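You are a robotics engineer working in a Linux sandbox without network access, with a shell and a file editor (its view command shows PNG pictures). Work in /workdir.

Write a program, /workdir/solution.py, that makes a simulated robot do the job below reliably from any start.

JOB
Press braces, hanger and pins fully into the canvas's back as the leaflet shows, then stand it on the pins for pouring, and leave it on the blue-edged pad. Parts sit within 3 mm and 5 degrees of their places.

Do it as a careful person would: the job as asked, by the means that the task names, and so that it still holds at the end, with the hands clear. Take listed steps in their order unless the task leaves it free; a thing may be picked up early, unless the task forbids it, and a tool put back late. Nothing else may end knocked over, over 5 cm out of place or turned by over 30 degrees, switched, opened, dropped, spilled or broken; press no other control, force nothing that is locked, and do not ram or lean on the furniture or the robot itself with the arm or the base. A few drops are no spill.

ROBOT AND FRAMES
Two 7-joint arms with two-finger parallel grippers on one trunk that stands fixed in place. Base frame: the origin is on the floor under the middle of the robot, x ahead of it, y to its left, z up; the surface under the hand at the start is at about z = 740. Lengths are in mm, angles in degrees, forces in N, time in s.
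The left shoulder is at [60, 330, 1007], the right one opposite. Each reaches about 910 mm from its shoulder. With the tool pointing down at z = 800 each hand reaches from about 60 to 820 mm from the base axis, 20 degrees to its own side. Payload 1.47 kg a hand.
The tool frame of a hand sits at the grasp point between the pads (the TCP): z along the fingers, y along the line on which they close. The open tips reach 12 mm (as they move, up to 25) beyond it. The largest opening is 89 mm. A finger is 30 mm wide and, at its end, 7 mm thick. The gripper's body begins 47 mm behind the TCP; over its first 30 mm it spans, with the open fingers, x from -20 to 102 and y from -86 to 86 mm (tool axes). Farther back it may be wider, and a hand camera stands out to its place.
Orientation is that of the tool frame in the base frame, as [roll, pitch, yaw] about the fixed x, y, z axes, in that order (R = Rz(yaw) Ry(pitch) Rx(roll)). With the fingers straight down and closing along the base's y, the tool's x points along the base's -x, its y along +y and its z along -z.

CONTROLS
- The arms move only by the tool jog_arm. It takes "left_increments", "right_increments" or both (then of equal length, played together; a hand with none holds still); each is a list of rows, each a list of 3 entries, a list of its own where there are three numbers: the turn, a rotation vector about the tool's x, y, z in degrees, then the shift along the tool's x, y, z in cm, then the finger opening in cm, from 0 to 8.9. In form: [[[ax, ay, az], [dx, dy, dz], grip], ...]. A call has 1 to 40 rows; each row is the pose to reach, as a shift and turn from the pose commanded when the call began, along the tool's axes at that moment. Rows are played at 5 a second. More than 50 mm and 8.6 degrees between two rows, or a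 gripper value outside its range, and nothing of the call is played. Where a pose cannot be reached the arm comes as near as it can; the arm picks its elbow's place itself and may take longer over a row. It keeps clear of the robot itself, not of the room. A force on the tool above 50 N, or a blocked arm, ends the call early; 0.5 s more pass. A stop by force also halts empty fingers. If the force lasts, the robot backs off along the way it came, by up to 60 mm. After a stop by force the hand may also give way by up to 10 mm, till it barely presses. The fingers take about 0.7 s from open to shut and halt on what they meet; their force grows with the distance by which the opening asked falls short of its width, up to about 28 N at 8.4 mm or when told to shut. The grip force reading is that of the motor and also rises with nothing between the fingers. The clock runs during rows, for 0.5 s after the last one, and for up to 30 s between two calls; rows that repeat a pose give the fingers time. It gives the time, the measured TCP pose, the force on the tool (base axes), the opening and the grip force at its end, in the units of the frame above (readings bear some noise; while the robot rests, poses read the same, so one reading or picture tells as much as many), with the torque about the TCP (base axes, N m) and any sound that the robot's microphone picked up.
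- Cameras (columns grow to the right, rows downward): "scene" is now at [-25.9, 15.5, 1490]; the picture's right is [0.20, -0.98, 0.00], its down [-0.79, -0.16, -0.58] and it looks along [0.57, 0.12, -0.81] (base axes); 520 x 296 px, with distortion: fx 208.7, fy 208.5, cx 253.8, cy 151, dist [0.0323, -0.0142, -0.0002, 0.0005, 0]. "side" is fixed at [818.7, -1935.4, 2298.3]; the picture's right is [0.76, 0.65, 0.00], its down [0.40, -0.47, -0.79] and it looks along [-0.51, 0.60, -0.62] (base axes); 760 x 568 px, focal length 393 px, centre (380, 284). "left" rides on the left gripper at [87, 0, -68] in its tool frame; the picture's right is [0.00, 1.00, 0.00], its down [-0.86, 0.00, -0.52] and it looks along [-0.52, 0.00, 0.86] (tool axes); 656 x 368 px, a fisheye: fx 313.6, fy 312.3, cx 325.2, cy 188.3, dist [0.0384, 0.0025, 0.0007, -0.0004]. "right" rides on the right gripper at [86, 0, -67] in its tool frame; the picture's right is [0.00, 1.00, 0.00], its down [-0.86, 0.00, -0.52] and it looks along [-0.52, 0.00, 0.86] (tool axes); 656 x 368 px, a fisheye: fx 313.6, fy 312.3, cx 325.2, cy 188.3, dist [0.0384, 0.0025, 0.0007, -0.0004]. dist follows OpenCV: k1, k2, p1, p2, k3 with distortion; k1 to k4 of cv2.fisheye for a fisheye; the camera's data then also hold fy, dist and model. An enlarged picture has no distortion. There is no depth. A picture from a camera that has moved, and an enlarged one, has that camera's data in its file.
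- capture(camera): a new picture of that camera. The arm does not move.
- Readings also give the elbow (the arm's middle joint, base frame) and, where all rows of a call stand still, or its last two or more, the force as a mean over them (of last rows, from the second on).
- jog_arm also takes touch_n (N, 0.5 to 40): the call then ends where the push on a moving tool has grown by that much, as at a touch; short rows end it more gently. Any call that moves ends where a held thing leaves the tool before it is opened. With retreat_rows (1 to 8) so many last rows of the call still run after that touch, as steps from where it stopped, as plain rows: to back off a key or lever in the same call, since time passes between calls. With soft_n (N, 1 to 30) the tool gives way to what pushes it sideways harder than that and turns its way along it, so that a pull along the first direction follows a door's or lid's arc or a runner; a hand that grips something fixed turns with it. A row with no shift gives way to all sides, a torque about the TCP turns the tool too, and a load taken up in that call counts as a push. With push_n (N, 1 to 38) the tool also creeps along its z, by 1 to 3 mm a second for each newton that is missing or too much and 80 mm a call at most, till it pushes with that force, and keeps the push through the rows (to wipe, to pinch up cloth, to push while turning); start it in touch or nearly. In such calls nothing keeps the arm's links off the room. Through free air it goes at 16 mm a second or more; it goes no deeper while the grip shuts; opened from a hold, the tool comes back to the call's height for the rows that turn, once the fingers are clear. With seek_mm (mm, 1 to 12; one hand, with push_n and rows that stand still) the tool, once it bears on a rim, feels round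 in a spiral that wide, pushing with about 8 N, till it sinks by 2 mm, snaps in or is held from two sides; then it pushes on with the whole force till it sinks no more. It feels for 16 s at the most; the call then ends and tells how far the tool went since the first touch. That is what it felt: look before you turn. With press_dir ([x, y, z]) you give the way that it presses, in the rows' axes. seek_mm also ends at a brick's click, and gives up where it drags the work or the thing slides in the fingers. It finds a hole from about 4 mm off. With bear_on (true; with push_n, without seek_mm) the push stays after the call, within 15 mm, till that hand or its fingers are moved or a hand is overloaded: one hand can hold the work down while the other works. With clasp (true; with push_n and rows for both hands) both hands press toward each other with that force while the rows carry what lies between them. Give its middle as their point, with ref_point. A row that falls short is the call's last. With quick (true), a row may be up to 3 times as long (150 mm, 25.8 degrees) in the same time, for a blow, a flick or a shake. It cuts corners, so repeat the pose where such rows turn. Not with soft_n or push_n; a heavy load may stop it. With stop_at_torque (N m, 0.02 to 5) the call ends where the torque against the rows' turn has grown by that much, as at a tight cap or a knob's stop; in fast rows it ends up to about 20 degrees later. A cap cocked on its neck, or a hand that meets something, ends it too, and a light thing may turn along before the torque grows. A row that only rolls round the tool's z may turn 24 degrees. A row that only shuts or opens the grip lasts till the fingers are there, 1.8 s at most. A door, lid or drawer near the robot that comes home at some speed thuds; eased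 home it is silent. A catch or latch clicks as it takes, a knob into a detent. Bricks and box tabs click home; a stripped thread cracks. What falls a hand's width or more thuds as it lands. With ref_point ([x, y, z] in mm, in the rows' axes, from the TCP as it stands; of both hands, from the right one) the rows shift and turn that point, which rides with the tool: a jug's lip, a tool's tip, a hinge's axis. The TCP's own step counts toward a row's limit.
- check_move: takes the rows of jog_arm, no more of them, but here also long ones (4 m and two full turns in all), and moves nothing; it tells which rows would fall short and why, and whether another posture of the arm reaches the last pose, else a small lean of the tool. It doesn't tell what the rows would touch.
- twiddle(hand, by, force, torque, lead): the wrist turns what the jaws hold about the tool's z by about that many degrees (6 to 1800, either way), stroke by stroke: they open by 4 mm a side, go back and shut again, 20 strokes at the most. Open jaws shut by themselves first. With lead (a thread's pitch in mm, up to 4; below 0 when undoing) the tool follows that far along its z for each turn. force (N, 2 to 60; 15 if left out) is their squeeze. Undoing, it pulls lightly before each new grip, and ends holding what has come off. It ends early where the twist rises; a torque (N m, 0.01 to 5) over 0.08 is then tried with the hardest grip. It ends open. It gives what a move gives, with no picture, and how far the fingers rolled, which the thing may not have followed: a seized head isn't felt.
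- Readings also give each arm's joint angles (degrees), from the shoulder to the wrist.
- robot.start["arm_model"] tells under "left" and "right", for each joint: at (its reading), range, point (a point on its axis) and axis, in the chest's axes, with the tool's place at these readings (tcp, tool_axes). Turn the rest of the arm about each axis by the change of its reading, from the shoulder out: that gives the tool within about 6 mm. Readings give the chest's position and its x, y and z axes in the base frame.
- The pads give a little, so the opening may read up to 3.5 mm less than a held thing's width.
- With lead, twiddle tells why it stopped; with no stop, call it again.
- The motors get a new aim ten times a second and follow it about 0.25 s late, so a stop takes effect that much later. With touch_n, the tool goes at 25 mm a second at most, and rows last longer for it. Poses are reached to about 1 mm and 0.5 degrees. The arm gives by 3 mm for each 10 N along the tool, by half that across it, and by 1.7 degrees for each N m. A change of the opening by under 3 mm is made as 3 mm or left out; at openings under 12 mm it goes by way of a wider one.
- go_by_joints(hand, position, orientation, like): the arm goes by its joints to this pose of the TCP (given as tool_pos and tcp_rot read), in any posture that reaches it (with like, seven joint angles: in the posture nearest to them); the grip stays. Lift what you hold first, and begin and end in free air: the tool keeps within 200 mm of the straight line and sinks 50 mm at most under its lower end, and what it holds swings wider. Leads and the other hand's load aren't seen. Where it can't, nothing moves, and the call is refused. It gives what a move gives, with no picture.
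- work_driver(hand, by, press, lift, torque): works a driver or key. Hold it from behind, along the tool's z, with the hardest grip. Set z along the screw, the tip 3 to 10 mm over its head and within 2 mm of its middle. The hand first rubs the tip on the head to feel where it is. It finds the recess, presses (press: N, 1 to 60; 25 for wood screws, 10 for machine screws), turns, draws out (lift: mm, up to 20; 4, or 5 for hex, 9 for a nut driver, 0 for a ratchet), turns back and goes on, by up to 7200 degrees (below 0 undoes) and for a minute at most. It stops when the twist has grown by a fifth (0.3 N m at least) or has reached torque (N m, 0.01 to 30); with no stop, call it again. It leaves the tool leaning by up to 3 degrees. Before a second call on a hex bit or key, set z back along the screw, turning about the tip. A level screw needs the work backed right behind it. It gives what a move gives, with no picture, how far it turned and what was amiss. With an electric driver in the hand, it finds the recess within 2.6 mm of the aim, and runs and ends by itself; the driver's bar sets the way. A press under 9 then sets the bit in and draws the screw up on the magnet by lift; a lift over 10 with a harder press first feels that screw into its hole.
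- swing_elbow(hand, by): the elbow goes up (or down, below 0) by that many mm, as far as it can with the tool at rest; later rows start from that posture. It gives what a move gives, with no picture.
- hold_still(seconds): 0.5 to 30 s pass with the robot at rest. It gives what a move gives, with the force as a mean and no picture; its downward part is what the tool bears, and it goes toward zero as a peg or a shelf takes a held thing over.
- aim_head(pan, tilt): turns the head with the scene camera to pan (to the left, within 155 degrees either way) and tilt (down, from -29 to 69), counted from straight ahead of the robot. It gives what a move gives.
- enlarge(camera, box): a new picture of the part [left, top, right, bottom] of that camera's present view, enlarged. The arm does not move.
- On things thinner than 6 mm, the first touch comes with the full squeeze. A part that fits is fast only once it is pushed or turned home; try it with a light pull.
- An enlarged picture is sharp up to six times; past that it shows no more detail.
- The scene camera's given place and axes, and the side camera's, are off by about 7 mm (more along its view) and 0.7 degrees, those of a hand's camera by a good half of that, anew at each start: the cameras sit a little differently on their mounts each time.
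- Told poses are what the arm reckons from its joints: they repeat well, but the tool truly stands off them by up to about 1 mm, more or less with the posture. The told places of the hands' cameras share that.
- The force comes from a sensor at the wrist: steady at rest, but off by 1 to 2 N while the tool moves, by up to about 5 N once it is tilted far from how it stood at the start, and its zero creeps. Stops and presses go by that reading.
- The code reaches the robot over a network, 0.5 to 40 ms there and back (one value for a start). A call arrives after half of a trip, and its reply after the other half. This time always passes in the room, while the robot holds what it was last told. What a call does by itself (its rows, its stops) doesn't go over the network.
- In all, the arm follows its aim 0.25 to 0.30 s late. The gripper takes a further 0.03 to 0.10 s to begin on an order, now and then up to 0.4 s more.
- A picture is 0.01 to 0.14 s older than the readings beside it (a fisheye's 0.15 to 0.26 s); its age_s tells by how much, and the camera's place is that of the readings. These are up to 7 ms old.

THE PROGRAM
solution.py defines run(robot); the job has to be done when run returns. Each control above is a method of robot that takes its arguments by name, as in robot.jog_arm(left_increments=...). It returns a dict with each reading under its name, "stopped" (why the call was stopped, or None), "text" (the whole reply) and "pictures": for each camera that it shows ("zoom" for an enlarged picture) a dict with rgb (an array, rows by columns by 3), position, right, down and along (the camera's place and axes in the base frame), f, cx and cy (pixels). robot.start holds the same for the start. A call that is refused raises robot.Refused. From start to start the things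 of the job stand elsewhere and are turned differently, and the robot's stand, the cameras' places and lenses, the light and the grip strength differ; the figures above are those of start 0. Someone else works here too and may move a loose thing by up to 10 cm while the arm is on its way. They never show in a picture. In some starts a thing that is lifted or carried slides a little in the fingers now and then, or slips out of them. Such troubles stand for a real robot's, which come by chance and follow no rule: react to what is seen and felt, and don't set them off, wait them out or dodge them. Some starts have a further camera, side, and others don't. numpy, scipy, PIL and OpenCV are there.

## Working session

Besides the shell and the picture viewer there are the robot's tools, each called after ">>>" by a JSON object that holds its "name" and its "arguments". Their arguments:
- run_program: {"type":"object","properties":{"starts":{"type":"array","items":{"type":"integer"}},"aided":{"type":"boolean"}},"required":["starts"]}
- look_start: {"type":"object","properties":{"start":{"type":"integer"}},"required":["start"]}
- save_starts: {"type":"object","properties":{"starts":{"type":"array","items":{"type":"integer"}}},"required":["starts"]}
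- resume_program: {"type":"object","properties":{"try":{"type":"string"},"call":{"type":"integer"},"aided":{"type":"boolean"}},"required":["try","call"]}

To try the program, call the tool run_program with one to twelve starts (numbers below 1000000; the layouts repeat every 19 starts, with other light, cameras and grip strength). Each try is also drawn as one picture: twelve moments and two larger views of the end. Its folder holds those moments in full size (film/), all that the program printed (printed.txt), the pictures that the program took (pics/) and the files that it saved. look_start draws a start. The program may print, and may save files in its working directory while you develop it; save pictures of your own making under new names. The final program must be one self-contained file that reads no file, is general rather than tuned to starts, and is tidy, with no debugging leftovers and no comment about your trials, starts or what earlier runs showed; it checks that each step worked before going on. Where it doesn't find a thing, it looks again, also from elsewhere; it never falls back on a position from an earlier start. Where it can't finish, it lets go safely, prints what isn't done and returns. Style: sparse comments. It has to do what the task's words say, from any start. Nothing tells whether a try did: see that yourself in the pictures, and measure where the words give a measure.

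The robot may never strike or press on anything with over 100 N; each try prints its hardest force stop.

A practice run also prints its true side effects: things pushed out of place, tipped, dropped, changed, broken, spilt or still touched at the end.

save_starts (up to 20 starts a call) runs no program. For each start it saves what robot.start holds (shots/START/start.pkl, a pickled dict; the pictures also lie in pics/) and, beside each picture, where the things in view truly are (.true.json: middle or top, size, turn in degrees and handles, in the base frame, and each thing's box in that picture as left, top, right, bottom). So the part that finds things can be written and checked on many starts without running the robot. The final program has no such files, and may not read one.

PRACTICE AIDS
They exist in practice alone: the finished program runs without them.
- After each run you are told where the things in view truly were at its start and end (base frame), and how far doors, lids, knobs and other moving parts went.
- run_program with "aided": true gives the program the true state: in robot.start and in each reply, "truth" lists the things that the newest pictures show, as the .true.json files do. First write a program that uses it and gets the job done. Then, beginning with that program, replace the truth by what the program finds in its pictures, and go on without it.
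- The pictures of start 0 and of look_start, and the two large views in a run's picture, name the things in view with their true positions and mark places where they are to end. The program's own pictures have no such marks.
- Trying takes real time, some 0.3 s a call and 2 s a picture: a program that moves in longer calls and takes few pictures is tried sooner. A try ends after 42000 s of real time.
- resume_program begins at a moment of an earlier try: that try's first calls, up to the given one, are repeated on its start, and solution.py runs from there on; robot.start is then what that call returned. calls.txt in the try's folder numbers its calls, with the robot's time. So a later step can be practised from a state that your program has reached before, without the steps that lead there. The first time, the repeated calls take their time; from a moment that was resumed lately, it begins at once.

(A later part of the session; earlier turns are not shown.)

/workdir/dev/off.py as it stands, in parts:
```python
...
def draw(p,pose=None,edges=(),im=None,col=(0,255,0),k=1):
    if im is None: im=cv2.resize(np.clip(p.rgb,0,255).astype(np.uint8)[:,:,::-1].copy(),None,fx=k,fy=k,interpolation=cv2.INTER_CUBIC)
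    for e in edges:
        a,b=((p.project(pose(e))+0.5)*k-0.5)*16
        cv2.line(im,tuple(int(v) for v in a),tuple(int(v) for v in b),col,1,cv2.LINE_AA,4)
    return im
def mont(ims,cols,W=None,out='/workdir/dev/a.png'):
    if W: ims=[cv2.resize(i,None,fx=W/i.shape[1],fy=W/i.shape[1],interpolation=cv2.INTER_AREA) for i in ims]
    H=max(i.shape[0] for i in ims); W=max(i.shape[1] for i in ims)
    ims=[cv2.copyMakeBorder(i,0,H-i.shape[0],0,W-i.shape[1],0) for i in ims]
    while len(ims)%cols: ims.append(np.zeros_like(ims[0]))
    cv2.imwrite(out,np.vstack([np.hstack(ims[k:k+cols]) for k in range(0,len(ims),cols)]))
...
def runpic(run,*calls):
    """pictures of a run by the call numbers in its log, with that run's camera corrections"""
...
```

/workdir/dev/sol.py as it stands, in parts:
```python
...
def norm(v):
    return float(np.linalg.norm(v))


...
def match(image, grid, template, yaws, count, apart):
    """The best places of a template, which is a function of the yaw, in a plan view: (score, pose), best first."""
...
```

```bash
cd /workdir; for r in runs/04[3579]_*; do grep -B2 'TROUBLE.*pin slipped' $r/log.txt | grep '#' | sed "s|^|${r#runs/} |" | sed 's/q \[[^]]*\]//' | cut -c1-170 | head -4; done | head -50; sed -n 770,786p runs/050_start73/log.txt | cut -c1-200
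```

```text
043_start24   #777 1079s go_ r [539.7, 136.1, 869.7] [179.0, -65.0, 135.7] F [-1.3, 1.6, -0.7] g 22.40    
043_start24   #778 1080s jog r [540.9, 135.8, 834.2] [-180.0, -65.3, 135.2] F [-1.4, 1.5, -0.6] g 0.00   stopped in row 1 (right hand): the held thing left the tool; the 
043_start26   #571 785s jog r [662.1, -398.1, 869.1] [-179.7, -0.1, -70.5] F [-0.2, 0.4, -0.7] g 43.20    
043_start26   #572 787s go_ r [541.1, -469.3, 874.2] [-179.1, 0.3, -71.1] F [-1.3, -1.0, -1.0] g 0.00   stopped (right hand): the held thing left the tool; the commanded 
043_start30   #496 714s jog r [604.3, -308.8, 870.2] [179.8, 20.6, 140.7] F [-0.5, 0.5, -0.1] g 0.00   stopped in row 2 (right hand): the held thing left the tool; the co
043_start30   #621 874s go_ r [460.9, 160.4, 1039.5] [176.0, -62.4, 138.6] F [0.2, 0.6, 0.3] g 22.40    
043_start30   #622 875s jog r [460.0, 161.6, 867.7] [176.1, -62.9, 138.8] F [0.0, 0.3, 0.4] g 0.00   stopped in row 6 (right hand): the held thing left the tool; the comm
043_start37   #658 863s go_ r [683.1, -290.1, 885.3] [-144.2, -23.6, -59.3] F [0.6, -0.9, 0.2] g 22.40    
043_start37   #659 865s go_ r [571.7, 84.7, 869.6] [178.3, -64.9, 61.6] F [1.6, -0.1, -0.9] g 16.00    
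045_start30   #953 1322s jog r [560.9, 169.4, 834.1] [177.8, -31.3, 47.4] F [-1.3, 1.0, 0.7] g 0.00   stopped in row 7 (right hand): the held thing left the tool; the com
045_start39   #659 836s go_ r [591.9, -311.6, 834.5] [179.8, -1.7, -50.0] F [-0.2, -0.7, -0.2] g 22.50    
045_start39   #660 837s go_ r [590.7, -314.8, 835.0] [179.7, -1.8, -50.3] F [0.2, -1.8, 0.6] g 0.00   stopped (right hand): the held thing left the tool; the commanded po
045_start39   #783 975s jog r [498.5, 177.0, 805.8] [179.2, -61.8, 45.7] F [-0.3, -0.3, 0.0] g 22.10    
045_start39   #784 976s jog r [497.9, 176.9, 804.8] [178.5, -62.1, 46.3] F [-0.3, -0.2, 0.2] g 0.00   stopped in row 1 (right hand): the held thing left the tool; the com
045_start40   #442 592s jog r [625.5, -156.0, 810.5] [-179.0, -65.6, 88.7] F [-0.9, -0.2, -0.6] g 0.00   stopped in row 7 (right hand): the held thing left the tool; the 
045_start40   #854 1110s jog r [578.2, 161.4, 834.7] [176.2, -53.9, 33.5] F [-0.9, -0.9, 0.3] g 22.40    
045_start40   #855 1111s go_ r [578.5, 159.5, 837.4] [176.8, -53.6, 33.1] F [0.0, -0.5, 1.6] g 0.00   stopped (right hand): the held thing left the tool; the commanded po
047_start50   #887 1129s go_ r [550.4, -202.8, 835.1] [-136.9, -18.2, 89.8] F [1.0, 1.0, -0.6] g 22.40    
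047_start50   #888 1130s go_ r [550.9, -203.1, 834.7] [-136.9, -18.6, 90.1] F [0.7, 1.0, -1.3] g 0.00   stopped (right hand): the held thing left the tool; the commanded 
047_start51   #725 906s jog r [642.2, 281.1, 809.8] [-179.7, -65.2, 59.8] F [-1.7, 0.1, -0.4] g 22.40    
047_start51   #726 908s jog r [640.8, 280.7, 789.8] [179.5, -65.6, 60.5] F [-1.1, 0.5, -1.5] g 0.00  {'touch_n': 3} stopped in row 5 (right hand): the held thing left the
047_start58   #423 527s jog r [377.5, -167.1, 835.3] [-179.9, 20.2, 83.7] F [-0.7, 0.8, -0.3] g 22.40    
047_start58   #424 529s go_ r [400.3, -123.2, 835.3] [168.6, 22.3, 54.4] F [-1.1, 0.8, -0.4] g 0.00   stopped (right hand): the held thing left the tool; the commanded po
049_start64   #659 866s go_ r [569.0, -445.3, 835.2] [-178.5, 0.8, -71.0] F [0.4, -0.5, 0.3] g 43.20    
049_start64   #660 868s go_ r [536.8, -462.4, 834.7] [-178.6, 0.7, -70.6] F [-0.3, -0.9, 0.0] g 0.00   stopped (right hand): the held thing left the tool; the commanded p
049_start64   #710 924s go_ r [551.8, -442.7, 834.6] [167.7, 12.7, -124.1] F [0.3, -0.3, -0.4] g 22.40    
049_start64   #711 926s go_ r [538.4, -354.3, 835.1] [159.0, -2.3, -113.6] F [-0.2, -0.2, 0.3] g 15.60    
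049_start70   #677 890s go_ r [600.3, 202.5, 1005.5] [178.8, -64.4, 61.1] F [-0.1, 0.3, -0.9] g 22.30    
049_start70   #678 891s jog r [602.1, 202.5, 833.7] [178.2, -64.9, 61.6] F [0.3, 0.2, -0.2] g 0.00   stopped in row 5 (right hand): the held thing left the tool; the comm
  #721 pic {'camera': 'right', 'box': [252, 136, 408, 291]}
take pin [ 394.53 -302.67  748.13] [ 394.08 -302.36  751.24] (4.011995350879776, 3.2092145060991295) 0.94 width 22.40 <[ 383.9 -300.1  770.7] [-171.7   17.  -174.6]> 740.91
  #722 972s jog r [383.3, -300.0, 792.2] [-171.5, 20.0, -174.6] F [-0.4, 0.8, 0.6] g 31.60 q [-84, -23, 81, 154, -118, -18, -62]   
  #723 973s jog r [383.0, -300.0, 792.1] [-171.5, 20.5, -174.6] F [0.0, 0.7, 0.1] g 31.60 q [-83, -21, 80, 154, -118, -16, -62]   
  #724 974s jog r [382.7, -298.7, 772.1] [-171.5, 20.5, -175.1] F [0.2, 0.8, 0.7] g 31.60 q [-91, -14, 89, 155, -115, -8, -66] {'touch_n': 4}  
  #725 978s jog r [383.3, -299.2, 772.6] [-171.5, 20.0, -175.2] F [-0.4, 0.4, 0.5] g 22.90 q [-92, -16, 90, 155, -114, -10, -67]   
  #726 979s jog r [382.8, -298.9, 807.7] [-171.5, 20.0, -175.2] F [-0.3, 0.8, 0.6] g 22.90 q [-81, -29, 76, 153, -118, -24, -60]   
lifted 1.40
  #728 pic {'camera': 'right', 'box': [249, 197, 395, 343]}
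held pin <[-17.6   0.   31.6] [180. -65.   0.]> <[-17.6  -0.1  31.7] [-179.4  -65.4   -0. ]> 0.98 22.90
  #729 982s jog r [383.1, -298.2, 835.2] [-171.6, 20.0, -175.2] F [-0.4, 1.0, 0.5] g 22.90 q [-78, -35, 71, 150, -121, -32, -56]   
  #730 983s go_ r [383.0, -297.8, 1005.3] [-171.7, 20.0, -175.1] F [-0.2, 0.8, 0.4] g 22.90 q [-79, -51, 51, 132, -133, -67, -49]   
  #731 985s go_ r [616.6, -291.2, 1249.0] [-179.9, 77.7, 174.9] F [-0.4, 1.9, 0.3] g 22.90 q [-60, -26, 43, 116, -95, -18, -70]   
INJECTED pin [616.6, -291.2, 1249.0] [-179.9, 77.7, 174.9]
  #732 986s jog r [616.6, -291.2, 1249.0] [-179.9, 77.7, 174.9] F [-0.4, 2.0, 0.3] g 33.10 q [-60, -26, 43, 116, -95, -18, -70]   heard: thud, thud, thud, thud
  #733 988s jog r [616.6, -291.2, 1249.0] [-179.9, 77.7, 174.9] F [-0.6, 1.9, 0.5] g 0.00 q [-60, -26, 43, 116, -95, -18, -70]   
TROUBLE fitting the third pin the pin slipped in the fingers call 734
```

```bash
cd /workdir; cat src/i_hanger.py; cat dev/off.py; cat dev/x.sh
```

```text
LENGTH, WIDTH = 2 * HANGER[:2]
HANGER_CORNERS = np.vstack([corners(HANGER * (1, 1, 0.5)) - Z * HANGER[2] / 2, [(x, 0, -HANGER[2] - PRONG) for x in (19, -19)]])


def see_hanger(bench):
    """Finds the loose hanger; tells the way in which it lies, and that way's frame."""
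    bench.things.pop('loose hanger', None)
    for hand, area, pictures in bench.see_small_parts():
        for place in find_brass(pictures, area):
            close = []
            for slants in ((0, 15, 30), (30, 45, 15)):
                hand.visit(place, 170, slants, off=6)
                close.append(hand.look(place, 62))
            found = find_hanger(close, place)
            dbg('hanger', place, found and found[1], true(bench.robot, 'sawtooth hanger'))  #DBG
            if found:
                lie, ground = found
                floor = TABLE + CLOTH * bench.over_canvas(ground.p)
                if ground.p[2] < floor + 4 and lies_level(ground):
                    ground, _ = fit_outline(close, flat(*ground.p[:2], floor, ground.yaw), lie.edges, (1.5, 0.8), step=1)
                bench.things['loose hanger'] = Box(ground @ Pose((0, np.mean(lie.sides), 6)), np.array([24.5, 8, 6]))
                return lie, ground
    raise Trouble('the hanger was not found')


def end_grips(ground, leans, rolls):
    options = []
    for azimuth, lean, roll, offset in product((90, -90), leans, rolls, (0, 8, -8)):
        rise = 1.2 + (15 - abs(offset)) * np.sin(np.radians(abs(lean))) + 0.55 * abs(roll)
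        grip = pinch(rise * Z, tool_axes(azimuth, lean) @ turn(X, roll), LENGTH, 0) @ Pose((offset, 0, 0))
        options.append(('loose hanger', ground, grip, LENGTH, abs(offset) / 8 + abs(lean) / 10 + abs(roll) / 2))
    return options


def cross_grips(lie, ground):
    width = np.ptp(lie.sides)
    return [('loose hanger', ground, pinch(np.array([x, np.mean(lie.sides), 1.2]), tool_axes(azimuth), width, 0), width, 4)
            for azimuth in (0, 180) for x in (9, -9, 19, -19, 29, -29)]


def take_hanger(bench, hand, lie, ground, grip, width):
    """Grips the hanger, starting from above the grip; tells its pose in the hand."""
    hand.grip(width + 11)
    hand.go((ground @ grip).moved(40 * Z))
    picture = hand.look(ground(6 * Z), 40)
    seen, share = fit_outline([picture], ground, lie.edges, (2, 1), (2, 2, 0.01, 0.01, 0.01, 4), 1)
    dbg('take hanger', seen, share)  #DBG
    if share < 0.23:
        raise Trouble('the hanger is not where it was')
    pinch_at(hand, ground @ grip, width, 'hanger')
    del bench.things['loose hanger']
    held = hand.pose.inv() @ ground @ lie.hanger
    held.p[1] = 0
    hand.go(hand.pose.moved(40 * Z), speed=100)
    return held


def pick_hanger(bench):
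    """Takes the hanger by its ends in the upright right hand, after laying it elsewhere if need be; tells its pose there."""
    for _ in range(4):
        lie, ground = see_hanger(bench)
        choice = lies_level(ground) and approach(bench, bench.use(bench.right), end_grips(ground, [0], [0]))
        if choice:
            return take_hanger(bench, bench.right, lie, *choice[1:])
        grips = end_grips(ground, (0, 12, -12, 25, -25, 38, -38), (0, 6, -6)) + cross_grips(lie, ground)
        for hand in (bench.right, bench.left):
            choice = approach(bench, bench.use(hand), grips)
            if choice:
                put_aside(bench, hand, take_hanger(bench, hand, lie, *choice[1:])(HANGER_CORNERS))
                break
        else:
            drag_clear(bench, 'loose hanger', ground([(x, 0, lie.height) for x in (0, 19, -19)]))
    raise Trouble('the hanger could not be picked up')


def held_hanger(hand, held):
    """Looks at the hanger in the left hand; tells its pose there."""
    picture, pose = hand.look(hand.pose(held.p), 34), hand.pose @ held
    a, b, c = HANGER - 0.1
    x = a * np.sign(held.R[0, 0])
    end = [(x, b, 0), (x, b, -c), (x, -b, -c), (x, -b, 0)]
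    seen, share = refit([picture], pose, rectangle(a, b) + list(zip(end, end[1:])), [(x, 0, 0) for x in (0, 3, -3, 6, -6)],
                        (2, 1, 0.5), (3, 0.5, 2, 0.5, 3, 0.5), 0.8)
    dbg('held hanger', hand.pose.inv() @ seen, share)  #DBG
    if share < 0.6:
        raise Trouble('the hanger has shifted in the fingers')
    return hand.pose.inv() @ seen @ flat(0, 0, 0, 180 * (toothed(picture, seen) < -0.1))


def toothed(picture, hanger):
    """Above zero if the teeth are on the side that the hanger's y points to."""
    x = np.arange(-11.4, 11.5, 0.2)
    wave = np.exp(2j * np.pi * x / 5.7)
    swings = []
    for side in (1, -1):
        points = np.stack(np.broadcast_arrays(x, side * np.array([[4.6], [5.0], [5.4]]), 0), -1)
        rgb = np.log(picture.sample(picture.project(hanger(points))) + 12).mean(0)
        swings.append(norm(np.abs(wave @ (rgb - rgb.mean(0)))) / len(x))
    dbg('teeth', swings)  #DBG
    return swings[0] - swings[1]


def hand_over(bench, held):
    """The left hand takes the hanger from the right one, from behind; tells its pose in the left hand."""
    left, right = bench.left, bench.right
    grip = pinch(np.array([6.0, 0, 0]), tool_axes(180), WIDTH, 6.5)
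    head_on = held.R[2, 2] > 0.5
    if head_on and held.R[0, 1] < 0:
        held = held @ flat(0, 0, 0, 180)
    for yaw, roll in product((0, 25, -25, 50, -50), (90, 80, 100) if head_on else (45, 60, 30)):
        hanger = Pose(bench.canvas.p + (140 if head_on else 75) * Z, turn(Z, 180 + yaw) @ turn(X, roll))
        give, take = hanger @ held.inv(), hanger @ grip
        ways = [[pose @ Pose(-Z * back) for back in (90, 0)] for pose in (give, take)]
        plans = [hand.plan([way], gap=70, fingers=True) for hand, way in zip((right, left), ways)]
        if all(plans):
            break
    else:
        raise Trouble('the hands cannot meet')
    dbg('hand over', roll, yaw, plans)  #DBG
    right.travel(ways[0][0], plans[0].posture)
    left.travel(ways[1][0], plans[1].posture)
    left.grip(WIDTH + 14)
    right.go(give)
    hanger, pictures = right.pose @ held, []
    for back in (60, 25):
        left.go(hanger @ grip @ Pose(-Z * back))
        pictures.append(left.look(hanger.p, 34))
    sides = [((-20, y, 0), (20, y, 0)) for y in (HANGER[1], -HANGER[1])]
    seen, share = refit(pictures, hanger, sides, [(0, y, 0) for y in (0, 3, -3)], (2, 1, 0.5), (0.01, 3, 1, 0.01, 0.01, 1), 0.8)
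    teeth = sum(toothed(picture, seen) for picture in pictures)
    dbg('offered', hanger, seen, share, true(bench.robot, 'sawtooth hanger'))  #DBG
    if share < 0.45:
        raise Trouble('the hanger has shifted in the fingers')
    left.go(seen @ grip @ Pose(-Z * 14))
    if left.feel(seen @ grip, 4) > 2.5:
        raise Trouble('the hanger was not handed over')
    held = left.pose.inv() @ seen @ flat(0, 0, 0, 180 * (teeth < 0))
    left.take('hanger', WIDTH, lambda: put_aside(bench, left, held(HANGER_CORNERS)))
    right.grip(LENGTH + 14)
    right.go(right.pose @ Pose(-Z * 90), speed=100)
    return held


def lay_hanger(bench):
    hand = bench.left
    held = hand_over(bench, pick_hanger(bench))
    bench.use(hand)

    def height():
        return (hand.pose @ held).p[2] - BACK - HANGER[2]

    for _ in range(5):
        held = held_hanger(hand, held)
        goal = bench.canvas @ HANGER_SEAT @ held.inv()
        hand.begin([[goal.moved(-30 * bench.canvas.R[:, 1]) @ Pose((-35, 0, -45)), goal]], skip=BARE)
        if not bench.check_holes(hand.look(bench.canvas(HANGER_HOLES), 70), HANGER_HOLES):
            bench.see_canvas(hand)
            continue
        held = held_hanger(hand, held)
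        goal = bench.canvas @ HANGER_SEAT @ held.inv()
        hand.go(goal.moved(12 * Z))
        hand.settle(goal.moved(12 * Z), 2)
        hand.feel(goal.moved(1.5 * Z), 4)
        dbg('lay', height(), hand.force)  #DBG
        if height() > 4:
            wiggle(hand, bench.canvas(HANGER_SEAT.p), 4, 2.2, 1.5)
            dbg('wiggled', height(), hand.force)  #DBG
        if height() < 4:
            hand.push(4, [hand.pose] * 4, soft_n=1)
            dbg('pushed', height(), hand.force, lowest_finger(hand.pose, WIDTH) - BACK)  #DBG
            hand.shift(Z * max(1.5, BACK + 2 - lowest_finger(hand.pose, WIDTH)))
            return hand.release(35)
        hand.go(hand.pose.moved(25 * Z), speed=50)
    raise Trouble('the hanger did not go into its holes')


def fit_hanger(bench):
    fit(bench, 'hanger', lambda: lay_hanger(bench), HANGER_SEAT([(x, 0, 0) for x in (0, 19, -19)]),
        Box(HANGER_SEAT @ Pose(-Z * HANGER[2] / 2), HANGER * (1, 1, 0.5)))


import sys, glob, json, time
sys.path.insert(0,'/workdir/dev')
import sol
from sol import *
sol.dbg=lambda *a: print(*a)
def load(f,corr=Pose()):
    d=json.load(open(f[:-4]+'.json')); d['rgb']=cv2.imread(f)[:,:,::-1].copy(); p=Picture(d,corr); p.name=f; return p
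def truth(n):
    out={}
    for f in sorted(glob.glob('/workdir/shots/%d/pics/*.true.json'%(n%19))):
        for t in json.load(open(f))['things']:
            c=t.get('centre',t.get('top'))
            l=out.setdefault(t['name'],[])
            if not any(np.allclose(c,o[0]) for o in l): l.append((np.array(c),t['yaw'],t.get('tilt')))
    return out
SETS={int(d.split('start')[1]):sorted(glob.glob(d+'/pics/*zoom.png')) for d in glob.glob('/workdir/runs/00[67]_start*')}
def draw(p,pose=None,edges=(),im=None,col=(0,255,0),k=1):
    if im is None: im=cv2.resize(np.clip(p.rgb,0,255).astype(np.uint8)[:,:,::-1].copy(),None,fx=k,fy=k,interpolation=cv2.INTER_CUBIC)
    for e in edges:
        a,b=((p.project(pose(e))+0.5)*k-0.5)*16
        cv2.line(im,tuple(int(v) for v in a),tuple(int(v) for v in b),col,1,cv2.LINE_AA,4)
    return im
def mont(ims,cols,W=None,out='/workdir/dev/a.png'):
    if W: ims=[cv2.resize(i,None,fx=W/i.shape[1],fy=W/i.shape[1],interpolation=cv2.INTER_AREA) for i in ims]
    H=max(i.shape[0] for i in ims); W=max(i.shape[1] for i in ims)
    ims=[cv2.copyMakeBorder(i,0,H-i.shape[0],0,W-i.shape[1],0) for i in ims]
    while len(ims)%cols: ims.append(np.zeros_like(ims[0]))
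    cv2.imwrite(out,np.vstack([np.hstack(ims[k:k+cols]) for k in range(0,len(ims),cols)]))
def draw_pin(p,pin,im=None,col=(0,255,0)):
    E=[e for r,z in sol.PIN_PROFILE[1:-1] for e in loop([r*heading(a)[:2] for a in range(0,360,10)],z)]+[((0,0,0),(0,0,-NEEDLE))]
    return draw(p,pin,E,im,col)
class FH:
    def __init__(s,p,gap,corr): s.pose=p.told@MOUNT.inv(); s.gap=gap; s.correction=corr
def hide(p,gap,corr): Hand.hide_fingers(FH(p,gap,corr),p)

def runpic(run,*calls):
    """pictures of a run by the call numbers in its log, with that run's camera corrections"""
    import re
    d=(glob.glob('/workdir/runs/%s'%run) or glob.glob('/workdir/runs/%s*'%run))[0]
    lines=[l for l in open(d+'/log.txt') if ' pic ' in l and 'box' in l]
    files=sorted(glob.glob(d+'/pics/*zoom.png'),key=lambda f:int(f.split('/')[-1].split('_')[0]))[-len(lines):]
    st=sorted(glob.glob(d+'/state*.py'),key=lambda f:int(re.findall(r'state(\d+)',f)[0]))
    corr={}
    if st:
        for side,txt in re.findall(r'b\.(\w+)\.correction=(.*)',open(st[-1]).read()): corr[side]=eval(txt)
    out=[]
    for c in calls:
        k=[i for i,l in enumerate(lines) if l.startswith('  #%d pic'%c)][0]
        out.append(load(files[k],corr.get(re.findall(r"'camera': '(\w+)'",lines[k])[0],Pose())))
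    return out
#!/bin/bash
# x.sh statefile expfile
cd /workdir; cat "$@" > dev/exp_tmp.py; python3 dev/build.py dev/exp_tmp.py
```

```bash
cd /workdir; for r in 74 76 83; do echo == $r; grep -n 'INJECTED\|TROUBLE\|^long brace\|^short brace\|   -> <.*\|^pick\|STATE' runs/050_start$r/log.txt | grep -v 'pouring' | cut -c1-200 | sed -n '1,200p' | awk '/INJECTED.*brace/{f=1} f' | head -12; done
```

```text
== 74
197:INJECTED long brace [592.5, 292.5, 808.9] [-179.9, -0.3, -43.3]
200:TROUBLE fitting the long brace the long brace slipped in the fingers call 194
209:   -> <[534.6  90.4 758. ] [-0.  -0.  89.8]> [{'centre': [535.0, 90.0, 749.0], 'yaw': 90.0, 'tilt': 0}]
215:   -> <[534.4  90.5 758. ] [-0.  -0.  89.8]> [{'centre': [535.0, 90.0, 749.0], 'yaw': 90.0, 'tilt': 0}]
227:long brace [(0.2, <[550.1 364.8 766.6] [ -0.    0.4 137. ]>), (0.17, <[546.2 444.7 769.6] [ -0.   -0.  161.9]>), (0.15, <[533.4 448.7 764.4] [  0.    2.2 162. ]>), (0.11, <[598.7 324.5 757.7] [-0.
237:long brace [(0.0, <[447.2  77.1 765.2] [ 0.   2.9 90.2]>), (0.0, <[545.5 -92.6 767.8] [   0.1    2.4 -178.7]>), (0.0, <[447.7 113.4 767.4] [ 0.   2.6 90.2]>), (0.0, <[431.9  75.1 768.9] [-0.   1.1
248:long brace [(0.14, <[469.2 856.1 768.8] [0.  0.5 0. ]>), (0.12, <[495.9 856.7 767.5] [ 0.  -0.1 -0.2]>), (0.1, <[468.2 855.1 756.8] [-0.  -0.1  0.2]>), (0.1, <[481.8 856.9 767.5] [-0.   0.2 -0. ]>
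261:long brace [(0.12, <[616.6 -73.  750.8] [  -0.1   -4.  -179.2]>), (0.0, <[ 547.5 -113.6  768.4] [ -0.    1.4 178.3]>), (0.0, <[ 593.5 -116.   775.6] [0.  3.3 0.5]>), (0.0, <[ 575.7 -113.7  765.7] 
262:TROUBLE fitting the long brace the long brace was not found call 258
272:   -> <[534.7  90.  758. ] [-0.  -0.  89.8]> [{'centre': [535.0, 90.0, 749.0], 'yaw': 90.0, 'tilt': 0}]
284:long brace [(0.3, <[550.5 364.3 767. ] [  0.   -0.2 136.9]>), (0.15, <[533.  448.5 763.8] [  0.    2.5 162.1]>), (0.12, <[546.3 444.5 769.4] [  0.   -0.2 161.9]>), (0.11, <[598.2 324.5 757.4] [-0.
294:long brace [(0.0, <[447.2  77.1 765.5] [ 0.   2.6 90.2]>), (0.0, <[543.2 -92.2 768.2] [   0.1    3.7 -177.8]>), (0.0, <[447.7 113.1 767.5] [ 0.   2.3 90.2]>), (0.0, <[432.1  74.9 769.5] [-0.   0.7
== 76
190:INJECTED long brace [492.5, 86.5, 809.9] [179.9, 0.0, -84.5]
193:TROUBLE fitting the long brace the long brace slipped in the fingers call 187
203:   -> <[484.2 148.  758. ] [-0.  -0.  90.1]> [{'centre': [485.0, 149.0, 749.0], 'yaw': 90.0, 'tilt': 0}]
209:   -> <[484.4 148.2 758. ] [-0.  -0.  90.1]> [{'centre': [485.0, 149.0, 749.0], 'yaw': 90.0, 'tilt': 0}]
221:long brace [(0.05, <[554.2 379.2 771.2] [-0.  -0.3  0.1]>), (0.01, <[565.8 367.9 743.2] [-0.   1.2 -0.5]>), (0.01, <[542.1 367.8 742.8] [-0.  -0.6  0.1]>), (0.01, <[499.4 314.3 760.5] [-0.  -0.1  
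232:long brace [(0.42, <[484.4 166.4 762.3] [ 0.  -2.9 95.2]>), (0.41, <[484.5 165.8 761.7] [-0.  -3.1 95.2]>), (0.03, <[485.1 157.9 760.6] [ 0.  -3.1 95.2]>), (0.03, <[484.2 168.5 761.4] [-0.  -3.  9
242:long brace [(0.01, <[432.5 906.7 751.7] [-0.  -0.5  0.3]>), (0.01, <[431.7 907.4 768.6] [0.  0.2 0.6]>), (0.01, <[447.5 907.2 769.3] [0.  0.2 0.5]>), (0.01, <[446.1 906.6 752.4] [0.  0.3 0.5]>)]
254:long brace [(0.09, <[498.1 -92.3 765.7] [ -0.    0.6 173.3]>), (0.09, <[502.3 -17.6 760.7] [0.  1.  0.7]>), (0.07, <[499.5 -14.3 753.1] [0.  0.5 0.4]>), (0.0, <[494. -40. 768.] [0.  0.1 0.1]>)]
255:   -> <[484.4 166.4 762.3] [ 0.  -2.9 95.2]> [{'centre': [485.0, 166.0, 757.0], 'yaw': -85.0, 'tilt': 3}]
263:pick <[484.4 166.4 762.3] [ -0.    2.9 -84.8]> <[484.3 165.8 762. ] [ -0.    3.1 -84.8]> 0.88
290:   -> <[484.6 148.  758. ] [-0.  -0.  90.2]> [{'centre': [485.0, 149.0, 749.0], 'yaw': 90.0, 'tilt': 0}]
303:STATE 293 8 clock 386.10
== 83
204:INJECTED long brace [660.8, 181.7, 808.5] [-179.9, 0.0, -20.7]
207:TROUBLE fitting the long brace the long brace slipped in the fingers call 195
216:   -> <[585.9 -31.2 758. ] [-0.  -0.  89.8]> [{'centre': [585.0, -30.0, 749.0], 'yaw': 90.0, 'tilt': 0}]
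222:   -> <[585.6 -31.  758. ] [-0.  -0.  89.8]> [{'centre': [585.0, -30.0, 749.0], 'yaw': 90.0, 'tilt': 0}]
234:long brace [(0.56, <[597.2 233.3 773.7] [-0.   1.9  2.5]>), (0.56, <[597.1 233.2 772.9] [0.  2.1 2.4]>), (0.38, <[578.3 208.3 773.4] [ -0.   -0.  167.1]>), (0.3, <[586.8 209.7 782.8] [  0.1  -7.5 
247:long brace [(0.0, <[ 701.1 -245.4  757.8] [ -0.   -0.7 179.5]>), (0.0, <[687.2 -13.1 770.1] [-0.   0.3 81.9]>), (0.0, <[ 688.1 -245.5  757.7] [-0.   0.4 -0.3]>), (0.0, <[591.8 187.6 763. ] [ -0.  
260:long brace [(0.03, <[546.4 706.4 765.8] [ 0.  -1.4 -0.3]>), (0.02, <[532.1 705.9 767.2] [ 0.  -0.8 -0.1]>), (0.02, <[518.8 707.4 764. ] [0.  0.3 0.9]>), (0.02, <[517.8 705.7 757.4] [ 0.  -1.3 -1. 
273:long brace [(0.26, <[ 658.6 -238.1  771.1] [0.  3.5 0.9]>), (0.18, <[ 653.7 -239.5  771. ] [ 0.  -1.3 -1. ]>), (0.06, <[ 644.9 -229.9  743.8] [0.  1.  0.2]>), (0.05, <[ 666.5 -232.   750.4] [0.  3
274:   -> <[597.2 233.3 773.7] [-0.   1.9  2.5]> [{'centre': [583.0, 206.0, 770.0], 'yaw': -16.0, 'tilt': 24}]
282:pick <[597.2 233.3 773.7] [-0.   1.9  2.5]> <[598.  233.  772.4] [-0.   1.6  2.7]> 0.93
309:   -> <[585.7 -31.1 758. ] [-0.  -0.  89.7]> [{'centre': [585.0, -31.0, 749.0], 'yaw': 90.0, 'tilt': 0}]
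343:TROUBLE fitting the long brace the long brace did not snap home call 326
```

```bash
cd /workdir; for r in 74 76 83; do echo == $r; grep -n 'INJECTED\|TROUBLE\|^long brace\|^short brace\| pic ' runs/050_start$r/log.txt | awk '/INJECTED/{n++} n>='$([ $r = 76 ] && echo 2 || echo 1) | cut -c1-110 | head -11; done; grep -n "   -> .*'yaw'" runs/050_start74/log.txt | grep -v "749.0" | tail -2 | cut -c1-200
```

```text
== 74
197:INJECTED long brace [592.5, 292.5, 808.9] [-179.9, -0.3, -43.3]
200:TROUBLE fitting the long brace the long brace slipped in the fingers call 194
206:  #202 pic {'camera': 'left', 'box': [147, 14, 501, 344]}
212:  #205 pic {'camera': 'left', 'box': [146, 14, 499, 343]}
219:  #209 pic {'camera': 'left', 'box': [123, 0, 525, 362]}
223:  #214 pic {'camera': 'left', 'box': [131, 7, 514, 349]}
226:  #218 pic {'camera': 'left', 'box': [163, 0, 486, 368]}
227:long brace [(0.2, <[550.1 364.8 766.6] [ -0.    0.4 137. ]>), (0.17, <[546.2 444.7 769.6] [ -0.   -0.  161
230:  #222 pic {'camera': 'left', 'box': [81, 0, 561, 368]}
233:  #226 pic {'camera': 'left', 'box': [91, 0, 554, 368]}
236:  #230 pic {'camera': 'left', 'box': [120, 0, 526, 368]}
== 76
364:INJECTED short brace [526.7, 425.7, 808.7] [-180.0, 0.0, 12.6]
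367:TROUBLE fitting the short brace the short brace slipped in the fingers call 352
373:  #360 pic {'camera': 'left', 'box': [150, 16, 501, 339]}
380:  #364 pic {'camera': 'left', 'box': [113, 0, 536, 368]}
383:  #368 pic {'camera': 'left', 'box': [127, 0, 526, 360]}
386:  #372 pic {'camera': 'left', 'box': [152, 0, 502, 368]}
387:short brace [(0.85, <[484.4 379.  747.9] [-0.  -0.7  4.4]>), (0.85, <[484.4 379.  747.9] [-0.  -0.7  4.4]>
392:  #377 pic {'camera': 'left', 'box': [267, 0, 392, 364]}
400:  #385 pic {'camera': 'left', 'box': [266, 0, 392, 335]}
412:  #395 pic {'camera': 'left', 'box': [265, 0, 391, 335]}
414:TROUBLE fitting the short brace the short brace has shifted in the fingers call 395
== 83
204:INJECTED long brace [660.8, 181.7, 808.5] [-179.9, 0.0, -20.7]
207:TROUBLE fitting the long brace the long brace slipped in the fingers call 195
213:  #202 pic {'camera': 'left', 'box': [145, 4, 504, 349]}
219:  #205 pic {'camera': 'left', 'box': [147, 7, 505, 351]}
226:  #209 pic {'camera': 'left', 'box': [153, 29, 498, 326]}
230:  #214 pic {'camera': 'left', 'box': [155, 33, 495, 325]}
233:  #218 pic {'camera': 'left', 'box': [194, 4, 456, 351]}
234:long brace [(0.56, <[597.2 233.3 773.7] [-0.   1.9  2.5]>), (0.56, <[597.1 233.2 772.9] [0.  2.1 2.4]>), (
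240:  #225 pic {'camera': 'right', 'box': [83, 0, 568, 368]}
243:  #229 pic {'camera': 'right', 'box': [87, 0, 562, 368]}
246:  #233 pic {'camera': 'right', 'box': [115, 0, 538, 368]}
765:   -> <[537.5  88.6 770.1] [-1.  -3.8 90.4]> [{'centre': [538.0, 89.0, 762.0], 'yaw': 90.0, 'tilt': 4}]
790:   -> <[533.7  89.3 770. ] [-2.1 -2.9 90. ]> [{'centre': [535.0, 90.0, 762.0], 'yaw': 90.0, 'tilt': 3}]
```

```bash
cd /workdir; cat > /tmp/v.py <<'E'
from off import *
ims=[]
for r,cs in (('050_start74',(209,218)),('050_start76',(368,372)),('050_start83',(214,218))):
    for p in runpic(r,*cs): ims.append(draw(p))
mont(ims,3,520)
E
dev/py /tmp/v.py
```

```text
(no output)
```

View /workdir/dev/a.png

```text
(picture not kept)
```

```bash
cd /workdir; ls runs/050_start82; grep -n -A3 -B14 'INJECTED pin \[546' runs/050_start82/log.txt | sed 's/q \[[^]]*\]//' | cut -c1-190; grep -rh -i 'pin' runs/050_start82/*.txt | grep -i 'floor\|true\|end' | head -5 | cut -c1-400
```

```text
calls.txt
film
film.png
log.txt
pics
printed.txt
solution.py
state115.py
state145.py
state167.py
state310.py
state404.py
state42.py
state52.py
state568.py
state696.py
state810.py
state9.py
state922.py
state93.py
1082-  #992 1314s jog r [564.2, -245.3, 833.8] [179.9, -0.1, 5.2] F [0.8, -0.3, -0.6] g 51.40    
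1083-  #993 1314s jog r [562.9, -243.2, 833.7] [179.9, -0.1, 4.7] F [0.6, -0.7, -0.9] g 51.40    
1084-  #995 pic {'camera': 'right', 'box': [255, 102, 383, 230]}
1085-  #996 1316s jog r [564.1, -244.2, 794.1] [179.9, -0.1, 5.1] F [0.3, -0.5, -0.5] g 51.40    
1086-  #998 pic {'camera': 'right', 'box': [235, 128, 394, 287]}
1087-take pin [ 570.16 -237.75  747.94] [ 570.32 -237.93  749.28] (0.4612509545275116, 3.3420261580123225) 0.79 width 42.95 <[ 563.4 -243.9  764.2] [180.    0.    4.9]> 739.00
1088-  #999 1318s jog r [564.0, -243.5, 786.6] [-176.7, 0.5, 4.7] F [0.2, 0.8, -0.5] g 51.40    
1089-  #1001 1320s jog r [564.1, -244.9, 787.1] [-176.5, 0.6, 4.6] F [0.4, -0.4, -0.4] g 51.40    
1090-  #1002 1321s jog r [563.9, -245.3, 765.9] [-177.0, 0.2, 4.6] F [0.6, -0.3, -0.3] g 51.40  {'touch_n': 4}  
1091-  #1003 1326s jog r [563.9, -245.3, 766.2] [-177.0, 0.2, 4.6] F [0.6, -0.2, -0.4] g 43.80    
1092-  #1004 1327s jog r [564.0, -245.2, 800.5] [-177.0, 0.2, 4.6] F [0.6, -0.5, -0.7] g 43.80    
1093-lifted 1.80
1094-  #1006 1329s jog r [547.1, -353.2, 816.5] [-177.0, 0.5, 4.8] F [0.4, -0.7, -0.2] g 43.80    
1095-  #1007 1330s jog r [546.3, -353.1, 781.8] [-177.0, 0.0, 4.7] F [0.1, -0.7, -0.9] g 43.80    
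1096:INJECTED pin [546.3, -353.1, 781.8] [-177.0, 0.0, 4.7]
1097-  #1008 1332s jog r [546.0, -353.2, 781.1] [-177.0, 0.0, 4.8] F [0.5, -0.3, -0.4] g 53.20    
1098-  #1009 1334s jog r [546.0, -353.2, 781.1] [-177.0, 0.0, 4.8] F [0.4, -0.3, -0.4] g 31.50    
1099-TROUBLE fitting the fourth pin the pin slipped in the fingers call 1010
```

```bash
cd /workdir; cat > /tmp/h.py <<'E'
import glob,re,numpy as np
tops=[]
for f in sorted(glob.glob('/workdir/runs/04[579]_*/log.txt')):
    hold=False;top=0;L=0;last=None;t0=0
    for l in open(f):
        m=re.match(r'\s+#\d+ (\d+)s (jog|go_) r \[([^\]]*)\].* g ([\d.]+) ',l)
        if l.startswith('lifted'): hold=True;top=0;L=0;last=None
        elif m and hold:
            p=np.array(eval(m.group(3)));g=float(m.group(4))
            if last is not None: L+=np.linalg.norm(p-last)
            last=p;top=max(top,p[2])
            if g>26 or g<1: hold=False;tops.append((top,L))
t=np.array(tops);print(len(t),np.histogram(t[:,0],[0,850,880,920,980,1050,1150,2000]),np.percentile(t[:,1],[10,50,90,99]))
E
python3 /tmp/h.py
```

```text
189 (array([123,  41,  14,   2,   4,   5,   0]), array([   0,  850,  880,  920,  980, 1050, 1150, 2000])) [2.52982213e-01 3.75157522e+02 7.59982105e+02 1.60919386e+03]
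```

```bash
cd /workdir; cat src/j_pins.py
```

```text
SLANTS = (65, 55)


def head_grips(pin, slants=SLANTS):
    """Pinches on a pin's head from which it can be set upright: (pose in the pin's frame, width, cost)."""
    down = -pin.R[2]
    if down[2] > 0.85:
        return []
    if down[2] < -0.85:
        rolls = [(a, 0) for a in range(0, 360, 20)]
    else:
        rolls = [(bearing(down) + a, abs(a) / 6) for a in (0, 8, -8, 16, -16)]
    return [(pinch(Z * HEAD_MIDDLE, tool_axes(roll, slant), HEAD, depth) @ Pose((-ahead, 0, 0)), HEAD, cost + extra + (slant < 60))
            for roll, cost in rolls for slant in slants for ahead, depth, extra in ((6, 7, 0), (9, 5.5, 1.5))]


def held_by(grip):
    """A pin's pose in a hand that pinches its head, with the pin's y on the line on which the fingers close."""
    return grip.inv() @ flat(0, 0, 0, bearing(grip.R[:, 1]) + 90)


def any_grips(pin):
    """Grips that are good enough to lay a pin elsewhere: across its head, or from its head to its point."""
    toward, length = bearing(pin.R[:, 2]), PIN_HEIGHT + NEEDLE
    kinds = [(a + b, HEAD_MIDDLE, HEAD, depth, 10, abs(b) / 10 + (7 - depth) / 3)
             for a in (0, 180) for b in (0, 18, -18) for depth in (7, 4)]
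    kinds += [(a + b, 1.5, FLANGE, depth, 5, 2 + abs(b) / 10 + (7 - depth) / 3) for a in (0, 180) for b in (0, 18, -18) for depth in (7, 3)]
    leans = ((0, 0), (0, 1), (0, -1), (20, 0.8), (-20, -0.8))
    if abs(pin.R[2, 2]) < 0.17:
        kinds += [(a + b, PIN_HEIGHT - length / 2, length, 7, 8, 2 + abs(b) / 4) for a in (90, -90) for b in (0, 8, -8)]
    if pin.R[2, 2] < -0.85:
        kinds, leans = [(a, 2, FLANGE, 8, 0, 0) for a in range(0, 360, 30)], ((30, 0), (-30, 0))
    grips = []
    for azimuth, middle, width, depth, reach, cost in kinds:
        for lean, offset in leans:
            pose = pinch(pin(Z * middle), tool_axes(toward + azimuth, lean), width, depth) @ Pose((offset * reach, 0, 0))
            grips.append((pin.inv() @ pose, width, cost + abs(offset) / 2 + abs(lean) / 10))
    return grips


@contextmanager
def block_held(bench, hand, pin):
    """Bears down on the block beside a pin that sticks in it, where that best keeps the block from tipping."""
    block = bench.things['block'].pose
    poses, costs, socket = [], [], block.inv()(pin.p)[:2]
    for spot in product(range(-40, 41, 10), range(-75, 76, 10)):
        leverage = np.max(np.abs(spot - socket) / (BLOCK[:2] - np.sign(spot - socket) * spot))
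        place = block((*spot, BLOCK[2]))
        for a, lean, spin in product((0, 35, -35), (0, 15, 30), (0, 50, -50, 100, -100)):
            poses.append(pinch(place + lean / 4 * Z, tool_axes(bearing(place - hand.shoulder) + a, lean) @ turn(Z, spin), 0, 0))
            costs.append(6 * leverage + lean / 30)
    balls = np.vstack([finger_balls(0), body_balls(0)])
    room = ball_room(balls, poses, [Box(Pose(pin.p + 120 * Z), np.array([1, 1, 120]))])
    costs += np.maximum(0, 45 - room) / 8 + 99 * (ball_room(balls, poses, bench.boxes(but='block')) < 5)
    best = np.argsort(costs)[:1200:6]
    ways = [[poses[k] @ Pose(-60 * Z), poses[k]] for k in best]
    hand.other.park()
    hand.grip(0)
    pose = ways[hand.begin(ways, [costs[k] + bench.worn(poses[k]) / 2 for k in best])][1]
    dbg('hold block', pose, block.inv()(pose(tip(0) * Z)), socket)  #DBG
    bench.tried.append(pose)
    hand.go(pose @ Pose(-18 * Z), pose.moved(12 * Z), speed=80)
    hand.feel(pose.moved(-12 * Z), 3)
    for force in (15, 30):
        hand.push(force, [hand.pose] * 10, soft_n=1)
    bench.things.update({'holder %d' % k: box for k, box in enumerate(hand.limbs())})
    try:
        yield
    finally:
        bench.forget('holder')
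        hand.ease_off()
    hand.go(hand.pose @ Pose(-70 * Z))
    hand.park()


def grip_pin(bench, hand, name, pin, grip, width):
    """Grips a pin, starting from well above the grip; tells its pose in the hand."""
    pictures = []
    hand.grip(width + 9)
    for height in (70, 30):
        hand.go((pin @ grip).moved(height * Z))
        pictures.append(hand.look(pin_middle(pin), 36))
    seen, share = fit_pin(pictures, pin, (4, 4, 4, 6, 3, 0.01))
    dbg('take pin', pin_middle(pin), pin_middle(seen), pin.apart(seen), share, 'width', width, pin @ grip, seen(PIN_RIMS)[:, 2].min())  #DBG
    if share < 0.3 or norm(pin_middle(seen) - pin_middle(pin)) > 12:
        raise Trouble('the pin is not where it was')
    floor, sight = pin(PIN_RIMS)[:, 2].min(), pin_middle(seen) - pictures[0].camera.p
    hovering = seen(PIN_RIMS)[:, 2].min() - (floor if floor > TABLE + 2.5 else TABLE)
    seen = seen.moved(-sight * hovering / sight[2])
    pose = seen @ grip
    pinch_at(hand, pose.moved(Z * max(0, TABLE + 1 - lowest_finger(pose, width))), width, 'pin')
    del bench.things[name]
    return hand.pose.inv() @ seen


def clings(hand, lift, lightest):
    """Lifts the held pin; tells whether a heavier thing comes with it."""
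    hand.go(hand.pose.moved(lift * Z), speed=50)
    hand.wait()
    dbg('lifted', hand.force[2] - lightest)  #DBG
    return hand.force[2] < lightest


def take_pin(bench, hand, *choice):
    hand.wait()
    unloaded = hand.force[2]
    held = grip_pin(bench, hand, *choice)
    if clings(hand, 35, unloaded - 1.5):
        raise Trouble('something clings to the pin')
    return held


def sticks_in_block(bench, pin):
    point = np.append(pin(-Z * NEEDLE)[:2], TABLE + BLOCK[2])
    return pin.R[2, 2] > 0.75 and 'block' in bench.things and box_distance(bench.things['block'], point) < -4


def draw_out(bench, pin):
    """Pulls steadily at a pin that sticks in the block, and lays it on the table if it comes."""
    hand = bench.right
    with block_held(bench, hand.other, pin):
        choice = approach(bench, hand, grips_on(bench, pin, head_grips))
        if not choice:
            raise Trouble('the pin in the block cannot be reached')
        grip_pin(bench, hand, *choice)
        start = hand.pose.p[2]
        for _ in range(14):
            hand.push(17, [hand.pose] * 40, Z)
            dbg('pull', hand.pose, hand.force, hand.other.force, hand.gap)  #DBG
            if hand.pose.p[2] > start + 25:
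                break
        else:
            hand.push(1, [hand.pose] * 10, Z)
            return hand.release(50)
    return put_aside(bench, hand, held_pin(hand, held_by(choice[2]))(PIN_RIMS), (-86, 86))


def see_pins(bench):
    """Looks about until all pins are accounted for."""
    loose = len(PIN_HOLES) - sum(name.startswith('pin') for name in bench.fitted)
    if not any(len(bench.pins) >= loose for _ in bench.see_small_parts()) and not bench.pins:
        raise Trouble('no loose pin was found')


def grips_on(bench, pin, kind):
    return [('loose pin %d' % bench.pins.index(pin), pin, *grip) for grip in kind(pin)]


def pin_grips(bench, kind):
    """Grips on the loose pins; any that lie on the canvas come first."""
    astray = [pin for pin in bench.pins if bench.over_canvas(pin_middle(pin), 20)]
    return [option for pin in astray or bench.pins for option in grips_on(bench, pin, kind)]


def move_pin(bench):
    """Lays one of the loose pins where there is room to grip it, or at least draws it out of its corner."""
    options = pin_grips(bench, any_grips)
    for hand in (bench.right, bench.left):
        choice = approach(bench, bench.use(hand), options)
        if choice:
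            pitches = (65, -65) if choice[1].R[2, 2] < -0.85 else (0,)
            return put_aside(bench, hand, take_pin(bench, hand, *choice)(PIN_RIMS), pitches)
    name, pin = options[0][:2]
    return drag_clear(bench, name, [max(pin(PIN_RIMS), key=lambda point: point[2])])


def pick_pin(bench, slants):
    """Takes a pin in the right hand so that it can be set upright; tells its pose there."""
    for _ in range(5):
        stuck = [pin for pin in bench.pins if sticks_in_block(bench, pin)]
        choice = not stuck and approach(bench, bench.use(bench.right), pin_grips(bench, lambda pin: head_grips(pin, slants)))
        if choice:
            take_pin(bench, bench.right, *choice)
            return held_by(choice[2])
        if stuck:
            draw_out(bench, stuck[0])
        else:
            move_pin(bench)
        see_pins(bench)
    raise Trouble('no pin could be picked up')


def held_pin(hand, held):
    """Looks at the pin in the hand, which shows all but its place along its axis; tells its pose there."""
    picture = hand.look(hand.pose(pin_middle(held)), 30)
    starts = [hand.pose @ held.swung(turn(Y, a), held(Z * HEAD_MIDDLE)) for a in (0, 9, -9, 18, -18, 30, -30, 45, -45)]
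    seen, share = max((fit_pin([picture], s, (4, 0.7, 0.01, 1.5, 8, 0.01), 200) for s in starts), key=lambda fit: fit[1])
    dbg('held pin', held, hand.pose.inv() @ seen, share, hand.gap)  #DBG
    if share < 0.5:
        raise Trouble('the pin has shifted in the fingers')
    return hand.pose.inv() @ seen


def hole_ways(bench, hole, held):
    """Ways to bring a held pin home, each from where the camera sees the hole."""
    seats = [flat(*bench.canvas(hole), a) for a in range(0, 360, 15)]
    return [[seat @ Pose((-88, 0, NEEDLE + 32)) @ held.inv(), seat @ held.inv()] for seat in seats]


def slants_for(bench, hole):
    """The slants of the hand at which it reaches a hole with some to spare; the canvas is moved if there is none."""
    hand = bench.right
    for yaw in (90, 180, 90):
        beyond = hole + 15 * heading(bearing(bench.canvas(hole) - hand.shoulder) - bench.canvas.yaw)
        helds = [pinch(Z * HEAD_MIDDLE, tool_axes(0, slant), HEAD, 7).inv() for slant in SLANTS]
        slants = [slant for slant, held in zip(SLANTS, helds) if hand.plan(hole_ways(bench, beyond, held), gap=HEAD)]
        dbg('slants', slants)  #DBG
        if slants:
            return slants
        lay_out_canvas(bench, yaw)
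    raise Trouble('the hole is out of reach')


def stays_in(hand, unloaded):
    """Lifts the held pin off the canvas, unless its needle has taken hold; tells whether it has."""
    low = hand.pose
    if not clings(hand, 18, unloaded - 0.8):
        return False
    hand.feel(low.moved(-2 * Z), 4)
    return True


def start_pin(hand):
    for force, rows in ((8, 8), (12, 8), (1, 5)):
        hand.push(force, [hand.pose] * rows, soft_n=1)


def lay_pin(bench, hole):
    hand, slants = bench.right, slants_for(bench, hole)
    see_pins(bench)
    if any(norm(pin.p - bench.canvas(hole) - 5 * Z) < 8 and pin.R[2, 2] > 0.97 for pin in bench.pins):
        return bench.put_pins([])
    held = pick_pin(bench, slants)

    def height():
        return (hand.pose @ held).p[2] - BACK

    for _ in range(6):
        held = held_pin(hand, held)
        ways = hole_ways(bench, hole, held)
        hand.begin(ways, [bench.exposure(way[0].p) for way in ways])
        picture = hand.look(bench.canvas(hole), 90)
        held = held_pin(hand, held)
        hide_pin(picture, hand.pose @ held, 1.3)
        if not bench.check_holes(picture, [hole]):
            bench.see_canvas(hand)
            continue
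        goal, unloaded = flat(*bench.canvas(hole), (hand.pose @ held).yaw) @ held.inv(), hand.force[2]
        hand.go(goal.moved((NEEDLE + 25) * Z), goal.moved((NEEDLE + 9) * Z), speed=80)
        hand.settle(goal.moved((NEEDLE + 9) * Z), 2)
        hand.feel(goal.moved(-3 * Z), 3)
        touched = height()
        dbg('lay', height(), hand.force, goal.inv() @ hand.pose)  #DBG
        if 6 < touched < 13:
            if touched > 10:
                wiggle(hand, bench.canvas(hole), 2, 1.8)
                dbg('wiggled', height(), hand.force)  #DBG
            start_pin(hand)
            held = held_pin(hand, held)
            pin = hand.pose @ held
            dbg('set', pin.inv()(bench.canvas(hole)), np.degrees(np.arccos(pin.R[2, 2])))  #DBG
            if height() < touched - 2 and pin.R[2, 2] > 0.98 and norm(pin.inv()(bench.canvas(hole))[:2]) < 3:
                return hand.release(45)
        else:
            held = held @ Pose((NEEDLE - 1 - touched) * Z)
        if stays_in(hand, unloaded):
            start_pin(hand)
            return hand.release(45)
    raise Trouble('the pin did not go into its hole')


def check_corners(bench):
    """Fits a pin at any corner that does not show a red head."""
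    picture = bench.see_canvas(bench.left)
    red = redness(picture.rgb)
    for number, hole in enumerate(PIN_HOLES):
        head = picture.project(Grid(bench.canvas @ Pose(hole + Z * PIN_HEIGHT), 6, 1).points)
        dbg('corner', number, picture.shows(head).mean(), np.percentile(picture.sample(head, red), (20, 50, 80)))  #DBG
        if picture.shows(head).all() and np.percentile(picture.sample(head, red), 80) < 0.08:
            bench.fitted.pop('pin %d' % number, None)
            fit_corner(bench, number)


def fit_corner(bench, number):
    hole = PIN_HOLES[number]
    fit(bench, 'pin %d' % number, lambda: lay_pin(bench, hole), [hole + Z * PIN_HEIGHT] * 2,
        Box(Pose(hole + Z * PIN_HEIGHT / 2), np.array([HEAD, HEAD, PIN_HEIGHT]) / 2))
```

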